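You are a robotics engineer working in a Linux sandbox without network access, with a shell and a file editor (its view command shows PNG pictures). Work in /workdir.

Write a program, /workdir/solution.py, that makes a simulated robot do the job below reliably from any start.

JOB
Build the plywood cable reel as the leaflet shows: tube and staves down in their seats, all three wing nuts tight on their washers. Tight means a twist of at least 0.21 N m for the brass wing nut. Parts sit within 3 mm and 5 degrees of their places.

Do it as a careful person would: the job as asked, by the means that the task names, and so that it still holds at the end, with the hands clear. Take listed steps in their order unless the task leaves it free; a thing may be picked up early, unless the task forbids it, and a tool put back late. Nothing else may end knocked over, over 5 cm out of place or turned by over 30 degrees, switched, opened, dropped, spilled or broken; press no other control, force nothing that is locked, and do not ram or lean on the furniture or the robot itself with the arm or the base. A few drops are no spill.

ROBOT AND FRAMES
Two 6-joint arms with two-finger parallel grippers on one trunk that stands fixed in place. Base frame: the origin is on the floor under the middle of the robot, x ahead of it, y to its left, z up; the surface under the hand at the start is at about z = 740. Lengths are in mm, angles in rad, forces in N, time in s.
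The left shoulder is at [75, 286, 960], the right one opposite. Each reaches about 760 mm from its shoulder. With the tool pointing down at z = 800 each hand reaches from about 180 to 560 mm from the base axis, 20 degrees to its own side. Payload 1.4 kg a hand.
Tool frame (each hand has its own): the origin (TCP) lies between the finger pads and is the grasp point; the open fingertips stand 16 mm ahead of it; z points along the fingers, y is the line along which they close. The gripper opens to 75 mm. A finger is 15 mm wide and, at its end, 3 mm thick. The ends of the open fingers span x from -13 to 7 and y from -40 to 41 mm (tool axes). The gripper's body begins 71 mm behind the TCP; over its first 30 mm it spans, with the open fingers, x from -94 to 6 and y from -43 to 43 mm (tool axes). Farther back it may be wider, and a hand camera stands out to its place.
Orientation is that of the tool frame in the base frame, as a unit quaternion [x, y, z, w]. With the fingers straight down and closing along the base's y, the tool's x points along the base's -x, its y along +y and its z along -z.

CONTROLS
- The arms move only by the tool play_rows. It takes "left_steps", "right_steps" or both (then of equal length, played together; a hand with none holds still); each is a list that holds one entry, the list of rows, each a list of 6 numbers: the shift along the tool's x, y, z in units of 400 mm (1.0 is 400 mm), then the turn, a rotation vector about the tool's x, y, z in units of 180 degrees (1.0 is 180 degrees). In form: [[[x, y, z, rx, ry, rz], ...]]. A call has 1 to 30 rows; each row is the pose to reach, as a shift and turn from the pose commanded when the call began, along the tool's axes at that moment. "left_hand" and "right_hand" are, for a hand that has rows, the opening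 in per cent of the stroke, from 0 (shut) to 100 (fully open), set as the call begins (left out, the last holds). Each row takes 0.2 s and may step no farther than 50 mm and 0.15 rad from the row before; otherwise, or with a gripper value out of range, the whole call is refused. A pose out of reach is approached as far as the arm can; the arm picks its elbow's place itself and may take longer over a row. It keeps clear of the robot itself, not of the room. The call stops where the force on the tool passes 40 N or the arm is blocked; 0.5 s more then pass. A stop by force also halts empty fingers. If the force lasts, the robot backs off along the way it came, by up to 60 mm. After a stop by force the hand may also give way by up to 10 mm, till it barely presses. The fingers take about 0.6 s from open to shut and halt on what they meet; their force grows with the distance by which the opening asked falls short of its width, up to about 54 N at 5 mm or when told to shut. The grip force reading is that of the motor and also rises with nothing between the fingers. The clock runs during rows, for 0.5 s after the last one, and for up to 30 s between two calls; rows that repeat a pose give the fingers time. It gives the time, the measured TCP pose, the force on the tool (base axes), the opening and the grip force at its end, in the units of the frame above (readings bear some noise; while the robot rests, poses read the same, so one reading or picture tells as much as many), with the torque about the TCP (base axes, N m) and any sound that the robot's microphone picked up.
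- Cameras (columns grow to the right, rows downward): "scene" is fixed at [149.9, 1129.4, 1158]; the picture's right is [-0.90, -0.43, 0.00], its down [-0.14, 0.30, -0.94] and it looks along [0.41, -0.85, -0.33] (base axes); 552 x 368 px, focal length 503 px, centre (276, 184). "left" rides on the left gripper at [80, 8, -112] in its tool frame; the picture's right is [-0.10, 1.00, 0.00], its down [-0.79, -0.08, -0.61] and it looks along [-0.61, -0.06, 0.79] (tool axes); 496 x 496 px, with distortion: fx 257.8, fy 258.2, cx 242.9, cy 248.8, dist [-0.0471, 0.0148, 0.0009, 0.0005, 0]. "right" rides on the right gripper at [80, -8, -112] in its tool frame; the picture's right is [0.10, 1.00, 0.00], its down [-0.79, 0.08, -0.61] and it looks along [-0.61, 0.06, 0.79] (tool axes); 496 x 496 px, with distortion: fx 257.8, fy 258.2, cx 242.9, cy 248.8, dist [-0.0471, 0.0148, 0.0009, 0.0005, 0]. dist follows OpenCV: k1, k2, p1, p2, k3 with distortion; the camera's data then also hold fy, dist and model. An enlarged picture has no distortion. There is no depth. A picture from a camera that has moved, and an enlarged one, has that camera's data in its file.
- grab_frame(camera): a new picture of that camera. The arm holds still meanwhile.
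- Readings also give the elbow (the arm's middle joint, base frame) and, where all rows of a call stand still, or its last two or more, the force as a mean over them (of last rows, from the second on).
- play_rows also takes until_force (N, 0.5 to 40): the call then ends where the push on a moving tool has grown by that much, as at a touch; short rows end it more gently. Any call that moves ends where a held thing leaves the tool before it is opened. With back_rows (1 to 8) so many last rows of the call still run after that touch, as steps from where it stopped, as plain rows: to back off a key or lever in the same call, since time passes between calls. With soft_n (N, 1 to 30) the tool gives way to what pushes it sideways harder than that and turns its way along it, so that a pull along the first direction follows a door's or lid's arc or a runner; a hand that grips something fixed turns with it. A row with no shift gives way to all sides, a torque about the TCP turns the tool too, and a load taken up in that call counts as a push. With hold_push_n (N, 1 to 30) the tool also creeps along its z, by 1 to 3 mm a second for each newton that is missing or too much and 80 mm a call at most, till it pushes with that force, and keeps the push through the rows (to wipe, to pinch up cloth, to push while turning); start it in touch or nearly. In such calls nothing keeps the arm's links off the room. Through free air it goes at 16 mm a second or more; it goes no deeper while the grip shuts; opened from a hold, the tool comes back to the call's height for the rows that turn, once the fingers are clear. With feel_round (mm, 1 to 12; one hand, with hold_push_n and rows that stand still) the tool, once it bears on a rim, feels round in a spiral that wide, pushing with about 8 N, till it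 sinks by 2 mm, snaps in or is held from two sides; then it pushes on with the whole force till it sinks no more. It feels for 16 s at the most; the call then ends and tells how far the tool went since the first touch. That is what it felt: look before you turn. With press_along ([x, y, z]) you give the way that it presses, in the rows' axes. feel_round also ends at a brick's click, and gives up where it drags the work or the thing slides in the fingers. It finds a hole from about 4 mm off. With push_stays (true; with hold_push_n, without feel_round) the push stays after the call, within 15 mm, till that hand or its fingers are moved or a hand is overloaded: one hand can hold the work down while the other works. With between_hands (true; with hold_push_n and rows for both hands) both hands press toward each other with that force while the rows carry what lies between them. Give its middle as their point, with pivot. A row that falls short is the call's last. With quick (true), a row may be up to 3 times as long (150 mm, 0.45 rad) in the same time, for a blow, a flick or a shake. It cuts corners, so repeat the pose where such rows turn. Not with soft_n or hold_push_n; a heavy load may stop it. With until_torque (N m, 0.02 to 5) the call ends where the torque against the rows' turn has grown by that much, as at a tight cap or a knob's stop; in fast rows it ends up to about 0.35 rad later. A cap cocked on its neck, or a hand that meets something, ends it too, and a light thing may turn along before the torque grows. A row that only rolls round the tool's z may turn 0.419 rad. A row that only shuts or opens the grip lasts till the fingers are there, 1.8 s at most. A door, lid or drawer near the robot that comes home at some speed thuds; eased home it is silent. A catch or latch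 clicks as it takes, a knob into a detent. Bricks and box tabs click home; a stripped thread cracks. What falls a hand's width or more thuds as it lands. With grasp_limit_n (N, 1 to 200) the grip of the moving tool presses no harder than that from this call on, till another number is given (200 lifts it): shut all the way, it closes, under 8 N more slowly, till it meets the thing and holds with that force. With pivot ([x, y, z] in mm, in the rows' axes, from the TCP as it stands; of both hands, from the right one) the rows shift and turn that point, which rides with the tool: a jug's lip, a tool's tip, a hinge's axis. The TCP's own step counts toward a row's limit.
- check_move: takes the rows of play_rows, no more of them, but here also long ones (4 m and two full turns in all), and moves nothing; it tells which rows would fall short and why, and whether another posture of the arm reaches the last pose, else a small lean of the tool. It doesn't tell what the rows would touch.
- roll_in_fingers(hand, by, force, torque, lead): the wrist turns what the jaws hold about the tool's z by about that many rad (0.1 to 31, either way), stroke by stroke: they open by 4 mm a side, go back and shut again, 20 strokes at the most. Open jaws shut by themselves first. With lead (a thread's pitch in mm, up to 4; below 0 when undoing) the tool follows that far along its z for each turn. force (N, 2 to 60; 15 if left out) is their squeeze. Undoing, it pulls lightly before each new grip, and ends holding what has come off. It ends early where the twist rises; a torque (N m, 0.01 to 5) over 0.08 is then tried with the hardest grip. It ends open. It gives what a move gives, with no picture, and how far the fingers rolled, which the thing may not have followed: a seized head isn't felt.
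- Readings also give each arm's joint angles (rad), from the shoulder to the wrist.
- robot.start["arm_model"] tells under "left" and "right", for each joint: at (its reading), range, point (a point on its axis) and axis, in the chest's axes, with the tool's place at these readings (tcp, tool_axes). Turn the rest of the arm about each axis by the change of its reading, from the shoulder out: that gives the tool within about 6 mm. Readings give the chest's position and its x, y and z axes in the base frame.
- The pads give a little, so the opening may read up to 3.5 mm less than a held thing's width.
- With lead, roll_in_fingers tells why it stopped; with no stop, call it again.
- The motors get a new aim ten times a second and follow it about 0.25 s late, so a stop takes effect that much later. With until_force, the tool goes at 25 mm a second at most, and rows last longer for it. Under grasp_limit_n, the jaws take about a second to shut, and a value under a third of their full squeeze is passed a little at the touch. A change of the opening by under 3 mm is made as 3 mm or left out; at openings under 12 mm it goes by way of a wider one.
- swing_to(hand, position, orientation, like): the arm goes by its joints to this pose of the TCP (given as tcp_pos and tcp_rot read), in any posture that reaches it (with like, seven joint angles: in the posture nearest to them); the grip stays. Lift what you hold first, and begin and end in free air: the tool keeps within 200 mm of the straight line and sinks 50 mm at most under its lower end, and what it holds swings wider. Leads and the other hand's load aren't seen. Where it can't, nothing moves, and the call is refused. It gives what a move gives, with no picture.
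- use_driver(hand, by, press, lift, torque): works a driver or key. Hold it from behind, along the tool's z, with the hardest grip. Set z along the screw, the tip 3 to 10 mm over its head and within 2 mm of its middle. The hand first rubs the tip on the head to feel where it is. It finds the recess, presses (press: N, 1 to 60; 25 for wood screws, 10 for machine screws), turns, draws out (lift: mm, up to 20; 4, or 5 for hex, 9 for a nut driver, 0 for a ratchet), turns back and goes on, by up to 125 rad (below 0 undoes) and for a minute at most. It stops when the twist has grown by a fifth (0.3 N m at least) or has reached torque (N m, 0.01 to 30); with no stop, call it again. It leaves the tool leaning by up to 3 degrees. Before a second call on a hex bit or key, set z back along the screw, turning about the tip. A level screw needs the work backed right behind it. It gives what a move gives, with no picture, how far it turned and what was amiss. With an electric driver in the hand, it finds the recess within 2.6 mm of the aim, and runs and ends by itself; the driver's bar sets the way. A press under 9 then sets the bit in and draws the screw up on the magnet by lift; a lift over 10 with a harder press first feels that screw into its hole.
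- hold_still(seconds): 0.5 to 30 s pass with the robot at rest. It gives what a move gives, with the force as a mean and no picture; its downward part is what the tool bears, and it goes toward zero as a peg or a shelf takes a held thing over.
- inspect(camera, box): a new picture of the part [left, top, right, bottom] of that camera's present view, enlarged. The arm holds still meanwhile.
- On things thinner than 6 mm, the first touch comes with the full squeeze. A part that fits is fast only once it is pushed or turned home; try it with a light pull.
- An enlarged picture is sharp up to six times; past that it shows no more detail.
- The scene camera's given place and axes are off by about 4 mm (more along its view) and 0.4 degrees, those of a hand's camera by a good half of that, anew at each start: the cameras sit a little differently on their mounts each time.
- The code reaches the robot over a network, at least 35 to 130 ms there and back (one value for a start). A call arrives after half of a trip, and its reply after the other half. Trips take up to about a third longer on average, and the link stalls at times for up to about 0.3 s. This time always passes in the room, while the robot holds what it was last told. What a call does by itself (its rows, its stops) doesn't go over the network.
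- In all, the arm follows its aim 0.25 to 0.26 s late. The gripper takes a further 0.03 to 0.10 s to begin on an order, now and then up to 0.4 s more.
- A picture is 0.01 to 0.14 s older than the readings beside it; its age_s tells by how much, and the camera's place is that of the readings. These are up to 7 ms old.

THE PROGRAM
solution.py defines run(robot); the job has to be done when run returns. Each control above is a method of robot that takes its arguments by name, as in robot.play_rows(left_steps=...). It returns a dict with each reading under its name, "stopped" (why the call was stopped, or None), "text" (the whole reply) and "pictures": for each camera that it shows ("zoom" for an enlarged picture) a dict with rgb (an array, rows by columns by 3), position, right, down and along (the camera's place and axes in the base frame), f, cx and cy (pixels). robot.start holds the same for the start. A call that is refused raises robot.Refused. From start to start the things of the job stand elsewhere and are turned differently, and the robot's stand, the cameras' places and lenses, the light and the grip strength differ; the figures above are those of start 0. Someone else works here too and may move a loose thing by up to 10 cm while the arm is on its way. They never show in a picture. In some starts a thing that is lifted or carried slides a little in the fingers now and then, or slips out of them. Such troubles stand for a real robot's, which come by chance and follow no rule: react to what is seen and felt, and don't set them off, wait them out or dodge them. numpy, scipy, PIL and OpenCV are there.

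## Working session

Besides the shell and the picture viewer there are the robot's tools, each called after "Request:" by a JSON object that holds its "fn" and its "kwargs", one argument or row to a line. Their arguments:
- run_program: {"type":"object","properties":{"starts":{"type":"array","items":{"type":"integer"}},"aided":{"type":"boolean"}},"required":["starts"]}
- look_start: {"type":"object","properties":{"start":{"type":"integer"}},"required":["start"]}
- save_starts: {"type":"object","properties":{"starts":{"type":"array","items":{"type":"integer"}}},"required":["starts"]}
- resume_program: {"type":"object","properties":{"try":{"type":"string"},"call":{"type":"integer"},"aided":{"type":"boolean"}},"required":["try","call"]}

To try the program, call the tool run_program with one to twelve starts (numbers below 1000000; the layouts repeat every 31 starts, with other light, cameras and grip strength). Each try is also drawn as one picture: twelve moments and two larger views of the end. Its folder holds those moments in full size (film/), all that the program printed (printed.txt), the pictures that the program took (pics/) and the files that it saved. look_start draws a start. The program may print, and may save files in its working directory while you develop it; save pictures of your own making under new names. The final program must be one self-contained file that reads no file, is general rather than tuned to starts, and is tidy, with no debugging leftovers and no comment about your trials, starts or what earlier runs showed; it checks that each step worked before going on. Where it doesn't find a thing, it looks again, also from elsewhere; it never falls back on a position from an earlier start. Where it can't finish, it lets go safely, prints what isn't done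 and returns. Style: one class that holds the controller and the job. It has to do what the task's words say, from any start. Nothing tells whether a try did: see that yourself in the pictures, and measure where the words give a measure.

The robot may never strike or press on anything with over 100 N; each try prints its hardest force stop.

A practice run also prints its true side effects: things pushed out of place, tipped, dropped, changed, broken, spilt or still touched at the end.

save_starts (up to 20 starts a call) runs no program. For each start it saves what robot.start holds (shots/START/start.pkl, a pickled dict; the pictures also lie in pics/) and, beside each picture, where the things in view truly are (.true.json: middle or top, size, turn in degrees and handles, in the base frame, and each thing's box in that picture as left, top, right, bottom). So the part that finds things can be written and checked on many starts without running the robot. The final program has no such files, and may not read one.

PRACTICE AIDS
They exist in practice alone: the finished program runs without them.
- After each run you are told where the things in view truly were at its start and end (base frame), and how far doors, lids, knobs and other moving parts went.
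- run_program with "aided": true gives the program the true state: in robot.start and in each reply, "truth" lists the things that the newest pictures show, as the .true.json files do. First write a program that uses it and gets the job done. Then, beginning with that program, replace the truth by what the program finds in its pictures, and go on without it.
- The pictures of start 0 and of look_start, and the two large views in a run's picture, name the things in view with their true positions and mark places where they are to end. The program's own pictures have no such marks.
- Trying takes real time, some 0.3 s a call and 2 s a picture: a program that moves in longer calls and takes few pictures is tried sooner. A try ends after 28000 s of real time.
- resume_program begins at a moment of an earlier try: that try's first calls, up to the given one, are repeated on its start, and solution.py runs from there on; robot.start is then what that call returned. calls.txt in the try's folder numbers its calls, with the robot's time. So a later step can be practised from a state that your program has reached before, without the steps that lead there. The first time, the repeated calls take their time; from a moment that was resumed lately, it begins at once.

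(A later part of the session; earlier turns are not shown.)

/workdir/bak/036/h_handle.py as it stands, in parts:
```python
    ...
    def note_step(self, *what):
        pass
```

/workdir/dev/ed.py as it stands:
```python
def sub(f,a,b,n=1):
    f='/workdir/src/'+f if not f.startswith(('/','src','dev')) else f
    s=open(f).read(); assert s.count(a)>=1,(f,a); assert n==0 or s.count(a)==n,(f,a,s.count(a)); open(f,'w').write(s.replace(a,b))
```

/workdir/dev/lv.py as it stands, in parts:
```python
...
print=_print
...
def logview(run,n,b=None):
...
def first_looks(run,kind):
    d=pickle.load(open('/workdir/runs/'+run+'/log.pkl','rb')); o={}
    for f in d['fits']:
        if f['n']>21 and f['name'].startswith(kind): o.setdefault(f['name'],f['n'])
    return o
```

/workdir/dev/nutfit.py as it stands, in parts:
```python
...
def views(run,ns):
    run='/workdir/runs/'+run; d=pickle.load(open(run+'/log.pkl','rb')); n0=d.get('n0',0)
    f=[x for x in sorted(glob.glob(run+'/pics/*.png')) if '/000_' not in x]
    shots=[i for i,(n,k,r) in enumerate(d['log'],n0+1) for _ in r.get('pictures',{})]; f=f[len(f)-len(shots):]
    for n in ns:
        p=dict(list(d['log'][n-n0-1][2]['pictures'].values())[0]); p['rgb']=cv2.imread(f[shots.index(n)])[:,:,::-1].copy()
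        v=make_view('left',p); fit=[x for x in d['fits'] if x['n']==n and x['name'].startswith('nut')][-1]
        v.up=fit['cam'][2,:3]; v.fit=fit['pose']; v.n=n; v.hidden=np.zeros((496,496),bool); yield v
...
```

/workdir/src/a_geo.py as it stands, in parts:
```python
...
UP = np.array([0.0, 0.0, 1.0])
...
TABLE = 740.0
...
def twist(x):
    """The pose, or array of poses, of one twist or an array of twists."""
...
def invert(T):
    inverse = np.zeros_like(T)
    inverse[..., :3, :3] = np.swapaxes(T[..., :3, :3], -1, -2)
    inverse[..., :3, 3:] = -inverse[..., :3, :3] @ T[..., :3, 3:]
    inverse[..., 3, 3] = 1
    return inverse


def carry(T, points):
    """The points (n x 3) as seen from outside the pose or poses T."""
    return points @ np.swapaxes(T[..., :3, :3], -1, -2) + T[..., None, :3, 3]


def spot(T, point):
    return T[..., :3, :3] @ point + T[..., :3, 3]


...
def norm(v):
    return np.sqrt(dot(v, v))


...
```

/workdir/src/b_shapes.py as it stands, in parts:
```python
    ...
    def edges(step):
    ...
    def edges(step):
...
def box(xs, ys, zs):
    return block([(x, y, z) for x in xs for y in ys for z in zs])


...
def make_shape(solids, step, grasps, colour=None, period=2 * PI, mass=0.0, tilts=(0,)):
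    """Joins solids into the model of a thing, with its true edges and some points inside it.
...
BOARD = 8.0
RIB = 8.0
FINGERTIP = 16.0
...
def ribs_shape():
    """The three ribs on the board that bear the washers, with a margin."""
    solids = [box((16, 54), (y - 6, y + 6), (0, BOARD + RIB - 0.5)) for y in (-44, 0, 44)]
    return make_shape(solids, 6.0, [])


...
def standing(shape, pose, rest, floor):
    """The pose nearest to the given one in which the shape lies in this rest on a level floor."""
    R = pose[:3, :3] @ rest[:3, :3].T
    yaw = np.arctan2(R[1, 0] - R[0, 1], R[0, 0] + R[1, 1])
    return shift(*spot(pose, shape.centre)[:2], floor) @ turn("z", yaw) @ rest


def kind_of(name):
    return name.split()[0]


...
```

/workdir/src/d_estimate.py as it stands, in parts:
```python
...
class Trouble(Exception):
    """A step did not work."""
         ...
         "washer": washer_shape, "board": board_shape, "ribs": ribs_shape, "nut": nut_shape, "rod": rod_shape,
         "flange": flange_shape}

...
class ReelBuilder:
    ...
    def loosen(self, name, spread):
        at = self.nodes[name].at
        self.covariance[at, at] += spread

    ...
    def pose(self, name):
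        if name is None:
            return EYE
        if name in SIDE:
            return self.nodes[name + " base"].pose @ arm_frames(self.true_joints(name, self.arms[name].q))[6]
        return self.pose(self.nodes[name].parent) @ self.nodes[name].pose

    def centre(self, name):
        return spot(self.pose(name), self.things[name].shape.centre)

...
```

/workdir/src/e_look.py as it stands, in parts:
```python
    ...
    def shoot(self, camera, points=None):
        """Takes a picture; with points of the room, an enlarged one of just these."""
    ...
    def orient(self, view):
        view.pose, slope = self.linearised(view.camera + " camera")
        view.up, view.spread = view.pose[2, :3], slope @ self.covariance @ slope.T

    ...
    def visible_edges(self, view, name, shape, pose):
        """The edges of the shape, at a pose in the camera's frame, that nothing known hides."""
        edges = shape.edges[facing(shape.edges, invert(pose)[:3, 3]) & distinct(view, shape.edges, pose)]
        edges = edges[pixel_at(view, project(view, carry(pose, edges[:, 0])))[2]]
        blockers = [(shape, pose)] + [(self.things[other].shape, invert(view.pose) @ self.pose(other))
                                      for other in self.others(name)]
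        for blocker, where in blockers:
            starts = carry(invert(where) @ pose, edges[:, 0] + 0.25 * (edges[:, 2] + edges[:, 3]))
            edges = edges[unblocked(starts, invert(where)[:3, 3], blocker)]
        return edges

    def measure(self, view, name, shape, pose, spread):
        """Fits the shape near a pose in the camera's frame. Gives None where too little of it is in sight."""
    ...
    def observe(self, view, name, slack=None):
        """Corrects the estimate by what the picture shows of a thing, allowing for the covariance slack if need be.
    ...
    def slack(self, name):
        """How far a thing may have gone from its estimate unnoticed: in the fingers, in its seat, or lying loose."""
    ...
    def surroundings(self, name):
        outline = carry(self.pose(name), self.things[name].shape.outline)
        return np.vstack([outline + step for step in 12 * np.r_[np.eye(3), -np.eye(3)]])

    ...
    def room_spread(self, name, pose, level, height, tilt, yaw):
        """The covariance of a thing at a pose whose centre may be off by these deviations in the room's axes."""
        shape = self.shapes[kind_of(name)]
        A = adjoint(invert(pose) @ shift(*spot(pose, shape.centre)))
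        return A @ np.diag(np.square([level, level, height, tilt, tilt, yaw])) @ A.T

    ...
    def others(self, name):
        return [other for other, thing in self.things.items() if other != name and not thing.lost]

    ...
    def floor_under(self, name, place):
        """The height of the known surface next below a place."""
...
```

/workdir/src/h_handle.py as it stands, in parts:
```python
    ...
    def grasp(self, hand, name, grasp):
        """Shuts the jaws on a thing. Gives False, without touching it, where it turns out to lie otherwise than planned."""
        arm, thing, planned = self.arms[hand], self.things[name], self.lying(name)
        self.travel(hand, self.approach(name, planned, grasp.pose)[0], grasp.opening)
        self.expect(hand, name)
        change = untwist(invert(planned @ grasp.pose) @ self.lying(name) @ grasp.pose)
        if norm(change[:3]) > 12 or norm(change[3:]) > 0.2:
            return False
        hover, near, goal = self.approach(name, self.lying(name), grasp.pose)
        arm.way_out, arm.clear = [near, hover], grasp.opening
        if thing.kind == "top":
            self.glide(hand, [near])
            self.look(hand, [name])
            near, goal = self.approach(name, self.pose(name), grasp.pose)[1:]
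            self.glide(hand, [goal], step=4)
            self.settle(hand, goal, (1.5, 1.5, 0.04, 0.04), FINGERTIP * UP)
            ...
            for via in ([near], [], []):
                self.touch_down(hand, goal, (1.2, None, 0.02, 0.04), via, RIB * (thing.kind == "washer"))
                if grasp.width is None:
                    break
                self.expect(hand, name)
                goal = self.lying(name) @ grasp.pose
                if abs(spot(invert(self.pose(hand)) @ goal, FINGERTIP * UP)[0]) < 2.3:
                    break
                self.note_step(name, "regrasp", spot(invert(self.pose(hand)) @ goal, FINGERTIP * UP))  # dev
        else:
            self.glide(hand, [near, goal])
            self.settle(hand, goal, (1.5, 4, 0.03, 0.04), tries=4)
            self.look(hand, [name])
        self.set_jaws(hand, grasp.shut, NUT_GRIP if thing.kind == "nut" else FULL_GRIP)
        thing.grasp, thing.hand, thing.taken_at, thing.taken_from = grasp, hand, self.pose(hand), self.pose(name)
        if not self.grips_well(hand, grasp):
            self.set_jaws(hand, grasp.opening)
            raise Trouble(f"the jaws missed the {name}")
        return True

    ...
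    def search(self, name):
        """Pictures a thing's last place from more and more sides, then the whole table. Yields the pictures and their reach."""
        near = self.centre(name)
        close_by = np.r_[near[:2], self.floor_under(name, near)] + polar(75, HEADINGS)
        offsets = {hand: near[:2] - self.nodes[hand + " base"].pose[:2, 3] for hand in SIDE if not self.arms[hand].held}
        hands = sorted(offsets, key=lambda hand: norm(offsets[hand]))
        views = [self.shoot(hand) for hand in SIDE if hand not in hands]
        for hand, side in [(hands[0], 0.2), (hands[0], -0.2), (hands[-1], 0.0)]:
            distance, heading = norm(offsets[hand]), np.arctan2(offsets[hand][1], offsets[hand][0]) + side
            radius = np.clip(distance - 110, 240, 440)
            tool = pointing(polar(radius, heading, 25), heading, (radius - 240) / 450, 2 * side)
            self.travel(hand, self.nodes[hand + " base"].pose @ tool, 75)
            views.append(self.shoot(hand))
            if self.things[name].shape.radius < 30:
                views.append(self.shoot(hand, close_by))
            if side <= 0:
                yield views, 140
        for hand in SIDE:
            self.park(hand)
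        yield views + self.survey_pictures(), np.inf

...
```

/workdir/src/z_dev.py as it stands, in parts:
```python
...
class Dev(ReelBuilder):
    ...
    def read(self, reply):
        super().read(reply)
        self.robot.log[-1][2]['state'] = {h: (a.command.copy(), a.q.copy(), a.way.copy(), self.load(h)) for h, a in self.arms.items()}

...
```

View /workdir/v/a.png

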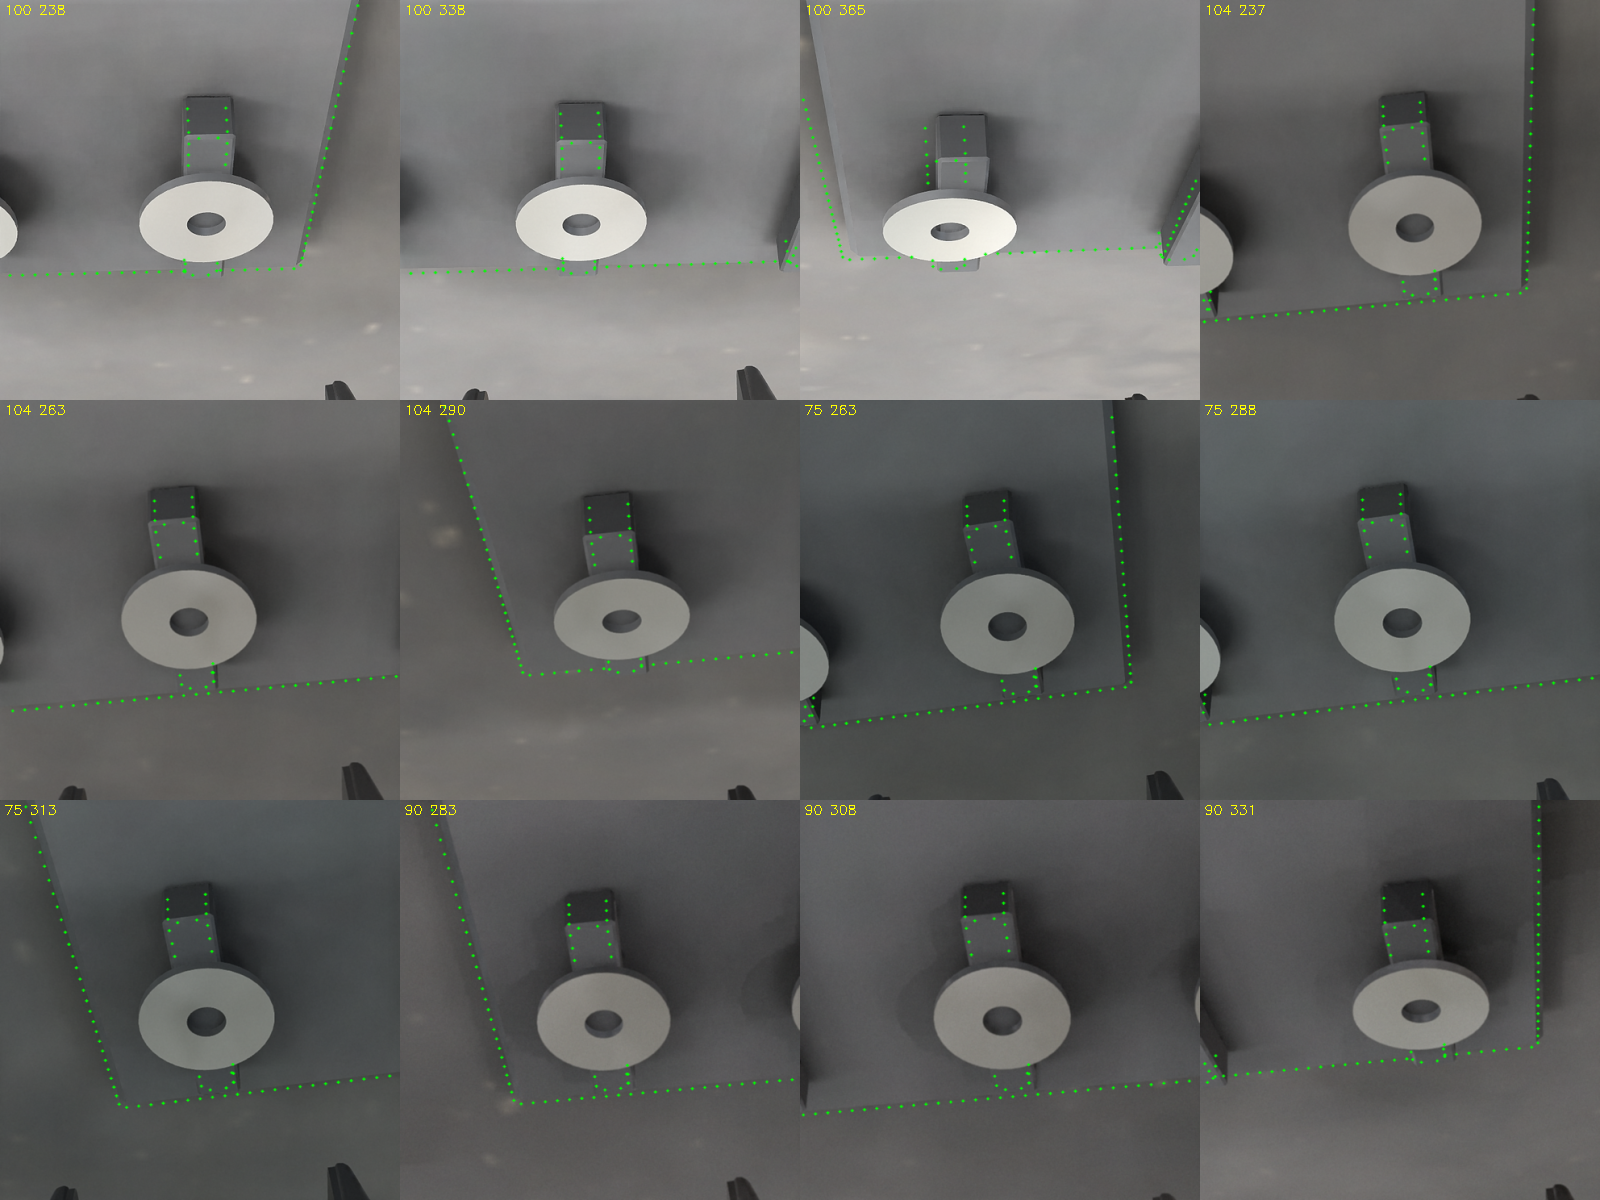

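```bash
cd /workdir; cat > /tmp/rb2.py <<'E'
exec(open('/workdir/dev/lv.py').read())
ribs=[box((15,55),(y-4,y+4),(BOARD-1,BOARD+RIB)) for y in(-44,0,44)]
S1=make_shape([box((-65,65),(-65,65),(0,BOARD))]+ribs,2.5,[])
S2=make_shape([box((15,55),(y-4,y+4),(BOARD,BOARD+RIB)) for y in(-44,0,44)],1.5,[])
S3=make_shape([box((-65,65),(-65,65),(0,BOARD))]+ribs,2.0,[])
e=S3.edges; rim=np.abs(e[:,0,:2]).max(1)>64; S3.edges=e[~rim|(np.arange(len(e))%3==0)]
rng=np.random.default_rng(1)
cases=[(run,n,name) for run in sys.argv[1:] for name,n in list(first_looks(run,'washer').items())[:2]]
if '044_start86' in sys.argv: cases=[c for c in cases if '86' not in c[0]]+[('044_start86',n,'washer 2') for n in (384,386,411,412,415)]+[('044_start86',n,None) for n in (480,494,509,536,552)]
for run,n,name in cases:
    b,v=logview(run,n)
    if name and n not in (411,412,415): b.observe(v,name,b.slack(name))
    b.orient(v); b.things['board'].lost=b.things['ribs'].lost=True; o=[]
    for S in (S1,S2,S3):
        r=[]
        for k in range(3):
            P=b.pose('board')@twist(np.r_[rng.normal(size=2)*7,0,0,0,rng.normal()*0.06]*(k>0))
            fit=b.measure(v,'board',S,invert(v.pose)@P,b.room_spread('board',P,9,1,0.004,0.08))
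            if fit is None: r.append('none'); continue
            D=invert(b.pose('board'))@v.pose@fit.pose; d=spot(D,np.array([35,0,16.]))-[35,0,16]
            r.append('%.2f(%.0f,%.0f,%.0f)'%(fit.quality,d[0],d[1],57*np.arctan2(D[1,0],D[0,0])))
        o.append(' '.join(r))
    print(run[9:],n,' | '.join(o),flush=True)
E
(python3 /tmp/rb2.py 044_start100 044_start104 044_start75 044_start90 044_start77 044_start80 > /tmp/r1.txt 2>&1 &); python3 /tmp/rb2.py 044_start86 038_start70 038_start93; sleep 15; cat /tmp/r1.txt
```

```text
70 238 0.64(1,2,-0) 0.64(1,2,-0) 0.63(1,2,-0) | 0.67(-0,2,-0) 0.66(-0,2,-0) 0.72(0,2,-0) | 0.75(1,2,-0) 0.75(1,2,-0) 0.75(1,2,-0)
70 262 0.57(-1,2,-0) 0.63(-0,2,-0) 0.62(-1,2,-0) | 0.62(-1,2,-0) 0.64(-1,2,-0) 0.64(-1,2,-0) | 0.65(-0,2,-0) 0.60(-1,2,-0) 0.60(-1,2,-0)
93 287 0.77(-1,-1,-0) 0.76(-1,-1,-0) 0.77(-1,-1,-0) | 0.75(-1,-1,-0) 0.75(-1,-1,-0) 0.75(-1,-1,-0) | 0.73(-1,-1,-0) 0.75(-1,-1,-0) 0.73(-1,-1,-0)
93 314 0.62(-2,-3,-1) 0.62(-2,-3,-1) 0.62(-2,-3,-1) | 0.55(-2,-3,-3) 0.55(-2,-3,-3) 0.55(-2,-3,-3) | 0.57(-1,-3,-1) 0.57(-1,-3,-1) 0.59(-1,-3,-1)
86 384 0.69(14,-10,7) 0.69(14,-10,7) 0.70(14,-10,7) | 0.51(14,-10,6) 0.55(15,-10,6) 0.29(22,-6,-4) | 0.62(14,-10,6) 0.62(14,-10,6) 0.63(14,-10,6)
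86 386 0.44(14,-11,6) 0.31(5,-11,7) 0.43(14,-11,6) | 0.39(13,-11,7) 0.39(13,-11,7) 0.37(13,-12,7) | 0.27(21,-7,-5) 0.37(13,-3,6) 0.43(12,-5,8)
86 411 0.67(20,-10,9) 0.67(20,-10,9) 0.68(20,-10,9) | 0.67(21,-11,8) 0.47(17,-4,5) 0.67(21,-11,8) | 0.69(20,-11,9) 0.70(20,-11,9) 0.69(20,-11,9)
86 412 0.80(20,-10,9) 0.80(20,-10,9) 0.43(14,25,9) | 0.74(21,-11,9) 0.73(21,-10,9) 0.73(21,-10,9) | 0.73(20,-10,9) 0.73(20,-10,9) 0.74(20,-10,9)
86 415 0.61(21,-10,9) 0.61(21,-10,9) 0.60(21,-10,9) | 0.60(21,-10,9) 0.60(21,-10,9) 0.60(21,-10,9) | 0.69(20,-11,9) 0.68(20,-11,9) 0.69(20,-11,9)
86 480 0.59(17,-7,10) 0.60(17,-7,10) 0.59(17,-7,10) | 0.63(18,-7,10) 0.68(18,-7,10) 0.62(18,-7,10) | 0.63(17,-7,10) 0.66(17,-7,10) 0.64(18,-7,10)
86 494 0.70(19,-8,10) 0.68(19,-8,10) 0.63(17,-8,10) | 0.64(20,-8,10) 0.63(20,-8,10) 0.64(20,-8,10) | 0.56(19,-8,10) 0.55(19,-8,10) 0.57(19,-8,10)
86 509 0.61(19,-6,2) 0.60(18,-7,1) 0.60(18,-7,1) | 0.74(19,-7,1) 0.75(19,-7,1) 0.74(19,-7,1) | 0.68(19,-7,1) 0.55(17,29,1) 0.68(19,-7,1)
86 536 0.52(18,-8,2) 0.52(19,-8,2) 0.28(8,-8,2) | 0.69(19,-7,2) 0.31(3,36,2) 0.69(19,-7,2) | 0.62(19,-8,2) 0.40(9,-9,2) 0.62(19,-8,2)
86 552 0.09(18,-13,-6) 0.22(6,-7,2) 0.40(23,-6,2) | 0.42(21,-5,-0) 0.71(23,-6,1) 0.72(23,-6,2) | 0.05(-0,-10,-1) 0.46(23,-6,2) 0.10(-8,-7,1)
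100 238 0.71(1,3,0) 0.71(1,3,0) 0.71(1,3,0) | 0.70(1,3,0) 0.68(0,3,0) 0.57(1,3,1) | 0.82(1,3,0) 0.82(1,3,0) 0.82(1,3,0)
100 338 0.65(-1,1,-1) 0.65(0,2,-1) 0.59(0,2,-1) | 0.75(1,1,-1) 0.76(1,2,-1) 0.73(1,2,-1) | 0.68(1,1,-0) 0.68(1,1,-1) 0.68(1,1,-0)
104 237 0.65(-1,2,0) 0.65(-1,2,0) 0.66(-1,2,0) | 0.68(-0,2,0) 0.68(-0,2,0) 0.68(-0,2,0) | 0.60(-1,2,0) 0.62(-1,2,0) 0.62(-1,2,0)
104 263 0.62(-2,1,-1) 0.64(-2,1,-0) 0.62(-2,1,-1) | 0.61(-1,0,-1) 0.62(-1,0,-1) 0.61(-1,0,-1) | 0.63(-0,1,-0) 0.57(-1,1,-0) 0.61(-0,0,-1)
75 263 0.65(0,2,0) 0.64(0,2,0) 0.63(0,2,0) | 0.80(1,2,0) 0.77(1,2,0) 0.80(1,2,0) | 0.65(1,2,-0) 0.64(1,2,-0) 0.60(1,2,-0)
75 288 0.78(-0,2,-0) 0.76(-0,2,-0) 0.78(0,2,-0) | 0.79(0,2,-0) 0.77(1,2,-0) 0.74(1,2,-0) | 0.68(-0,2,-0) 0.68(-0,2,-0) 0.65(-0,2,-0)
90 283 0.47(-0,1,0) 0.46(-0,1,0) 0.47(-0,1,0) | 0.61(-0,0,-1) 0.60(-0,0,-1) 0.57(-1,1,-0) | 0.50(-1,1,0) 0.49(-1,1,0) 0.52(-1,1,0)
90 308 0.46(-2,1,0) 0.48(-2,1,0) 0.46(-2,1,-0) | 0.65(-2,1,-0) 0.60(-1,0,-0) 0.64(-1,0,-1) | 0.59(-0,0,-1) 0.58(-1,0,-0) 0.62(-0,0,-1)
77 293 0.67(-0,2,0) 0.67(-0,2,0) 0.67(-0,2,-0) | 0.74(-2,2,-0) 0.74(-2,2,-0) 0.14(-6,-6,-1) | 0.71(-0,2,0) 0.13(-5,-5,-8) 0.71(-0,2,0)
77 319 0.45(-2,2,0) 0.48(-2,2,0) 0.48(-2,2,0) | 0.60(-2,2,-1) 0.16(-6,-6,-0) 0.55(-2,2,0) | 0.58(-1,2,-0) 0.21(-3,-6,1) 0.61(-1,2,-0)
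80 237 0.41(1,-3,0) 0.39(3,-3,0) 0.41(3,-3,0) | 0.53(-0,-1,0) 0.55(-0,-1,0) 0.53(-0,-1,0) | 0.58(-0,-1,0) 0.57(-0,-1,0) 0.57(-0,-1,0)
80 261 0.68(-1,-1,0) 0.68(-1,-1,0) 0.68(-1,-1,0) | 0.56(-1,-1,0) 0.50(-0,-1,-1) 0.56(-1,-1,0) | 0.71(0,-1,0) 0.67(0,-1,0) 0.69(0,-1,0)
```

```bash
cd /workdir; cat > /tmp/e4.py <<'E'
exec(open('/workdir/dev/ed.py').read())
sub('b_shapes.py','''    solids = [box((16, 54), (y - 6, y + 6), (0, BOARD + RIB - 0.5)) for y in (-44, 0, 44)]
    return make_shape(solids, 6.0, [])
''','''    solids = [box((14, 56), (y - 6, y + 6), (0, BOARD + RIB - 0.5)) for y in (-44, 0, 44)]
    return make_shape(solids, 6.0, [])


def ribbed_board_shape():
    """The board as it shows in pictures. Its rim is faint, so fewer of the edges are taken from there."""
    ribs = [box((15, 55), (y - 4, y + 4), (BOARD - 1, BOARD + RIB)) for y in (-44, 0, 44)]
    shape = make_shape([box((-65, 65), (-65, 65), (0, BOARD)), *ribs], 2.0, [])
    shape.edges = shape.edges[(np.abs(shape.edges[:, 0, :2]).max(1) < 64) | (np.arange(len(shape.edges)) % 3 == 0)]
    return shape
''')
sub('d_estimate.py','''         "flange": flange_shape}''','''         "flange": flange_shape, "ribbed board": ribbed_board_shape}''')
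sub('e_look.py','''                                      for other in self.others(name)]
        for blocker''','''                                      for other in self.others(name) if other != "ribs"]
        for blocker''')
s=open('/workdir/src/e_look.py').read()
s=s.rstrip('\n')+'''

    def board_pushed(self, hand, name):
        """Where a small thing lies on or near the board, looks whether that has moved, and moves its other load along."""
        if ("board" not in self.things or self.things[name].shape.radius > 30
                or norm(self.centre(name) - self.centre("board")) > 115):
            return False
        shape, before, ribs = self.shapes["ribbed board"], self.pose("board"), self.shapes["ribs"].outline
        view = self.shoot(hand, self.surroundings("board"))
        spread = self.room_spread("board", before, 10, 1, 0.004, 0.08)
        fits = [self.measure(view, "board", shape, invert(view.pose) @ before, factor * spread) for factor in (0.1, 1, 2)]
        fit = max(filter(None, fits), key=lambda fit: fit.quality, default=None)
        if fit is None or fit.quality < 0.5:
            self.note_step("board", "unseen", fit and fit.quality)  # dev
            return False
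        after = standing(shape, view.pose @ fit.pose, shape.rests[0], TABLE)
        self.note_step("board", fit.quality, spot(invert(before) @ after, ribs.mean(0)) - ribs.mean(0), norm(carry(after, ribs) - carry(before, ribs)).max())  # dev
        if norm(carry(after, ribs) - carry(before, ribs)).max() < 5:
            return False
        print("the board has been pushed")
        load = [other for other in self.others(name) if kind_of(other) in ("washer", "nut")
                and self.nodes[other].parent is None and TABLE + 4 < self.floor_under(other, self.centre(other)) < TABLE + 20]
        for other in ["board", *load]:
            self.nodes[other].pose = after @ invert(before) @ self.nodes[other].pose
            self.loosen(other, self.room_spread(other, self.pose(other), 2, 0, 0, 0))
        return True
'''
open('/workdir/src/e_look.py','w').write(s)
sub('h_handle.py','''        if norm(change[:3]) > 12 or norm(change[3:]) > 0.2:
            return False''','''        if self.board_pushed(hand, name) or norm(change[:3]) > 12 or norm(change[3:]) > 0.2:
            return False''')
sub('h_handle.py','''                self.note_step(name, "regrasp", spot(invert(self.pose(hand)) @ goal, FINGERTIP * UP))  # dev
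''','''                self.note_step(name, "regrasp", spot(invert(self.pose(hand)) @ goal, FINGERTIP * UP))  # dev
            if thing.kind == "washer" and len(thing.failed) < 4 and (self.pose(hand) - goal)[2, 3] > 5:
                raise Trouble(f"a finger stands on something beside the {name}")
''')
sub('h_handle.py','''            views.append(self.shoot(hand))
            if self.things[name].shape.radius < 30:
''','''            views.append(self.shoot(hand))
            self.board_pushed(hand, name)
            if self.things[name].shape.radius < 30:
''')
E
python3 /tmp/e4.py; tail -32 src/e_look.py | head -8; head -3 src/f_move.py
cat > /tmp/rb3.py <<'E'
exec(open('/workdir/dev/lv.py').read())
for run,ns in [('044_start86',(384,386,411,412,414,415,488,489,491,492)),('044_start100',(238,338,365)),('044_start90',(283,308))]:
    for n in ns:
        b,v=logview(run,n); b.shoot=lambda *a:v; b.note_step=lambda *a:print(run[9:],n,*[np.round(x,2) if not isinstance(x,(str,type(None))) else x for x in a]); t=time.time()
        r=b.board_pushed(v.camera,'washer 0'); r and print('   ',[(o,b.centre(o).round()) for o in ('washer 1','board')],round(time.time()-t,1))
E
python3 /tmp/rb3.py
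```

```text
        if len(places) < 2:
            return
        middle = (places.max(0) + places.min(0)) / 2
        row = places[places[:, 1].argmax()] - places[places[:, 1].argmin()]
        pose = shift(*middle[:2], TABLE) @ turn("z", np.arctan2(-row[0], row[1])) @ shift(-35)
        self.register("board", pose, self.room_spread("board", pose, 1, 0.5, 0.002, 0.01))
        self.register("ribs", EYE, np.full(6, 1e-3), "board")

    # ------------------------------------------------------------ moving

    def solve(self, hand, tools):
86 384 board 0.54 [ 14.81 -10.27   0.  ] 24.08
the board has been pushed
    [('washer 1', array([451.,  41., 757.])), ('board', array([423.,  -6., 744.]))] 0.2
86 386 board unseen 0.37
86 411 board 0.7 [ 20.34 -10.24   0.  ] 31.26
the board has been pushed
    [('washer 1', array([455.,  40., 757.])), ('board', array([429.,  -8., 744.]))] 0.2
86 412 board 0.73 [ 20.25 -10.19   0.  ] 31.41
the board has been pushed
    [('washer 1', array([454.,  40., 757.])), ('board', array([429.,  -8., 744.]))] 0.3
86 414 board 0.66 [ 21.35 -10.2    0.  ] 32.44
the board has been pushed
    [('washer 1', array([455.,  40., 757.])), ('board', array([430.,  -8., 744.]))] 0.2
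86 415 board 0.69 [ 20.23 -10.3    0.  ] 31.65
the board has been pushed
    [('washer 1', array([454.,  40., 757.])), ('board', array([429.,  -8., 744.]))] 0.3
86 488 board 0.53 [16.32 -1.72  0.  ] 25.57
the board has been pushed
    [('washer 1', array([450.,  49., 757.])), ('board', array([425.,   0., 744.]))] 0.2
86 489 board 0.53 [19.64 -7.56  0.  ] 30.31
the board has been pushed
    [('washer 1', array([453.,  43., 757.])), ('board', array([428.,  -6., 744.]))] 0.4
86 491 board 0.51 [20.12 -9.44  0.  ] 31.54
the board has been pushed
    [('washer 1', array([453.,  41., 757.])), ('board', array([429.,  -8., 744.]))] 0.2
86 492 board unseen 0.49
100 238 board 0.76 [2.11 2.89 0.  ] 3.78
100 338 board 0.58 [ 1.18 -1.58  0.  ] 2.22
100 365 board 0.74 [ 3.5  -4.11  0.  ] 6.52
the board has been pushed
    [('washer 1', array([412., 198., 887.])), ('board', array([382., -74., 744.]))] 0.2
90 283 board 0.51 [-0.35  0.87  0.  ] 1.06
90 308 board 0.63 [-0.38  0.42  0.  ] 1.13
```

```bash
cd /workdir; cat build.sh; wc -l src/*; cat /tmp/m1.py | head -40; cat /tmp/m3.py | head -40; ls runs | tail -5
```

```text
#!/bin/bash
# build.sh [test file]  -> dev solution.py ; build.sh final -> clean solution.py
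cd /workdir
if [ "$1" = final ]; then cat src/[a-y]_*.py | grep -v "  # dev$" > solution.py; else cat src/[a-y]_*.py src/z_dev.py $1 > solution.py; fi
python3 -c "import ast;ast.parse(open('solution.py').read())" && wc -l solution.py
   187 src/a_geo.py
   311 src/b_shapes.py
   207 src/c_vision.py
   212 src/d_estimate.py
   443 src/e_look.py
   238 src/f_move.py
   294 src/g_plan.py
   380 src/h_handle.py
   133 src/i_nuts.py
   199 src/j_job.py
   124 src/z_dev.py
  2728 total
exec(open('/workdir/dev/mock.py').read())
m,b=load('032_start43',800)
name=[n for n in PARTS[-3:]][0]; th=b.things[name]; th.checked=False
b.watch_nut=lambda h,n,t:True
m.grip=lambda:11.5
b.nodes[name].pose[2,3]=-7
k=[0]
def tw(h):
    k[0]+=1; return 0.1*k[0]
b.wrist_twist=tw
ow=b.watch_nut
def wn(h,n,t):
    rod=b.nodes[n].parent; hh,a=b.nut_state(n,rod); b.nodes[n].pose=shift(z=max(NUT_HOME,hh-3*t/6.28))@turn('z',a-t); return True
b.watch_nut=wn
b.tighten('left',name); print(th.checked, b.robot.n, m.t)
exec(open('/workdir/dev/mock.py').read())
import glob
snaps=sorted(int(f[-8:-4]) for f in glob.glob('/workdir/runs/034_start5/snap*')); print(snaps)
for snap,name in ((snaps[1],'tube'),(snaps[-4],None)):
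    m,b=load('034_start5',snap)
    name=name or [n for n in PARTS if not b.things[n].checked and kind_of(n)=='nut'][0]
    b.observe=lambda *a:True
    m.grip=lambda:b.width
    mv=b.next_move(name,b.seats(name)); b.width=mv.grasp.width or 12
    b.pick(mv,name); print('held',b.arms[mv.hand].held)
    b.put_back(mv.hand); print('back',b.things[name].lost,b.centre(name).round())
    mv=b.next_move(name,None); b.width=mv.grasp.width or 12; b.pick(mv,name); b.put(b.next_move(name,None),name); print('put',b.centre(name).round())
    try: b.locate(name)
    except Trouble as t: print(t)
044_start77
044_start79
044_start80
044_start86
044_start90
```

```bash
cd /workdir; ./build.sh final; awk 'length>130' solution.py | head; timeout 300 python3 /tmp/m1.py 2>&1 | tail -5; timeout 400 python3 /tmp/m3.py 2>&1 | tail -12
```

```text
2590 solution.py
    nut 0 twist 0.3 11.5
    nut 0 twist 0.4 11.5
    nut 0 twist 0.5 11.5
    nut 0 stroke -9.51 2.57 11.5
True 825 32.8
    find tube 0.72 [ 241. -565.  764.] 92
    plan nut 0 r2/20 l1/5
held nut 0
back False [ 322. -227.  747.]
    plan nut 0 r3/6
    nut 0 regrasp [-2.69 -2.95  9.56]
    plan nut 0 r370/6
put [466. 132. 893.]
    find nut 0 0.41 [534. 221. 894.] 127
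    find nut 0 0.35 [454.  96. 888.] 113
    find nut 0 0.49 [555. 815. 766.] 147
the nut 0 is nowhere to be seen
```

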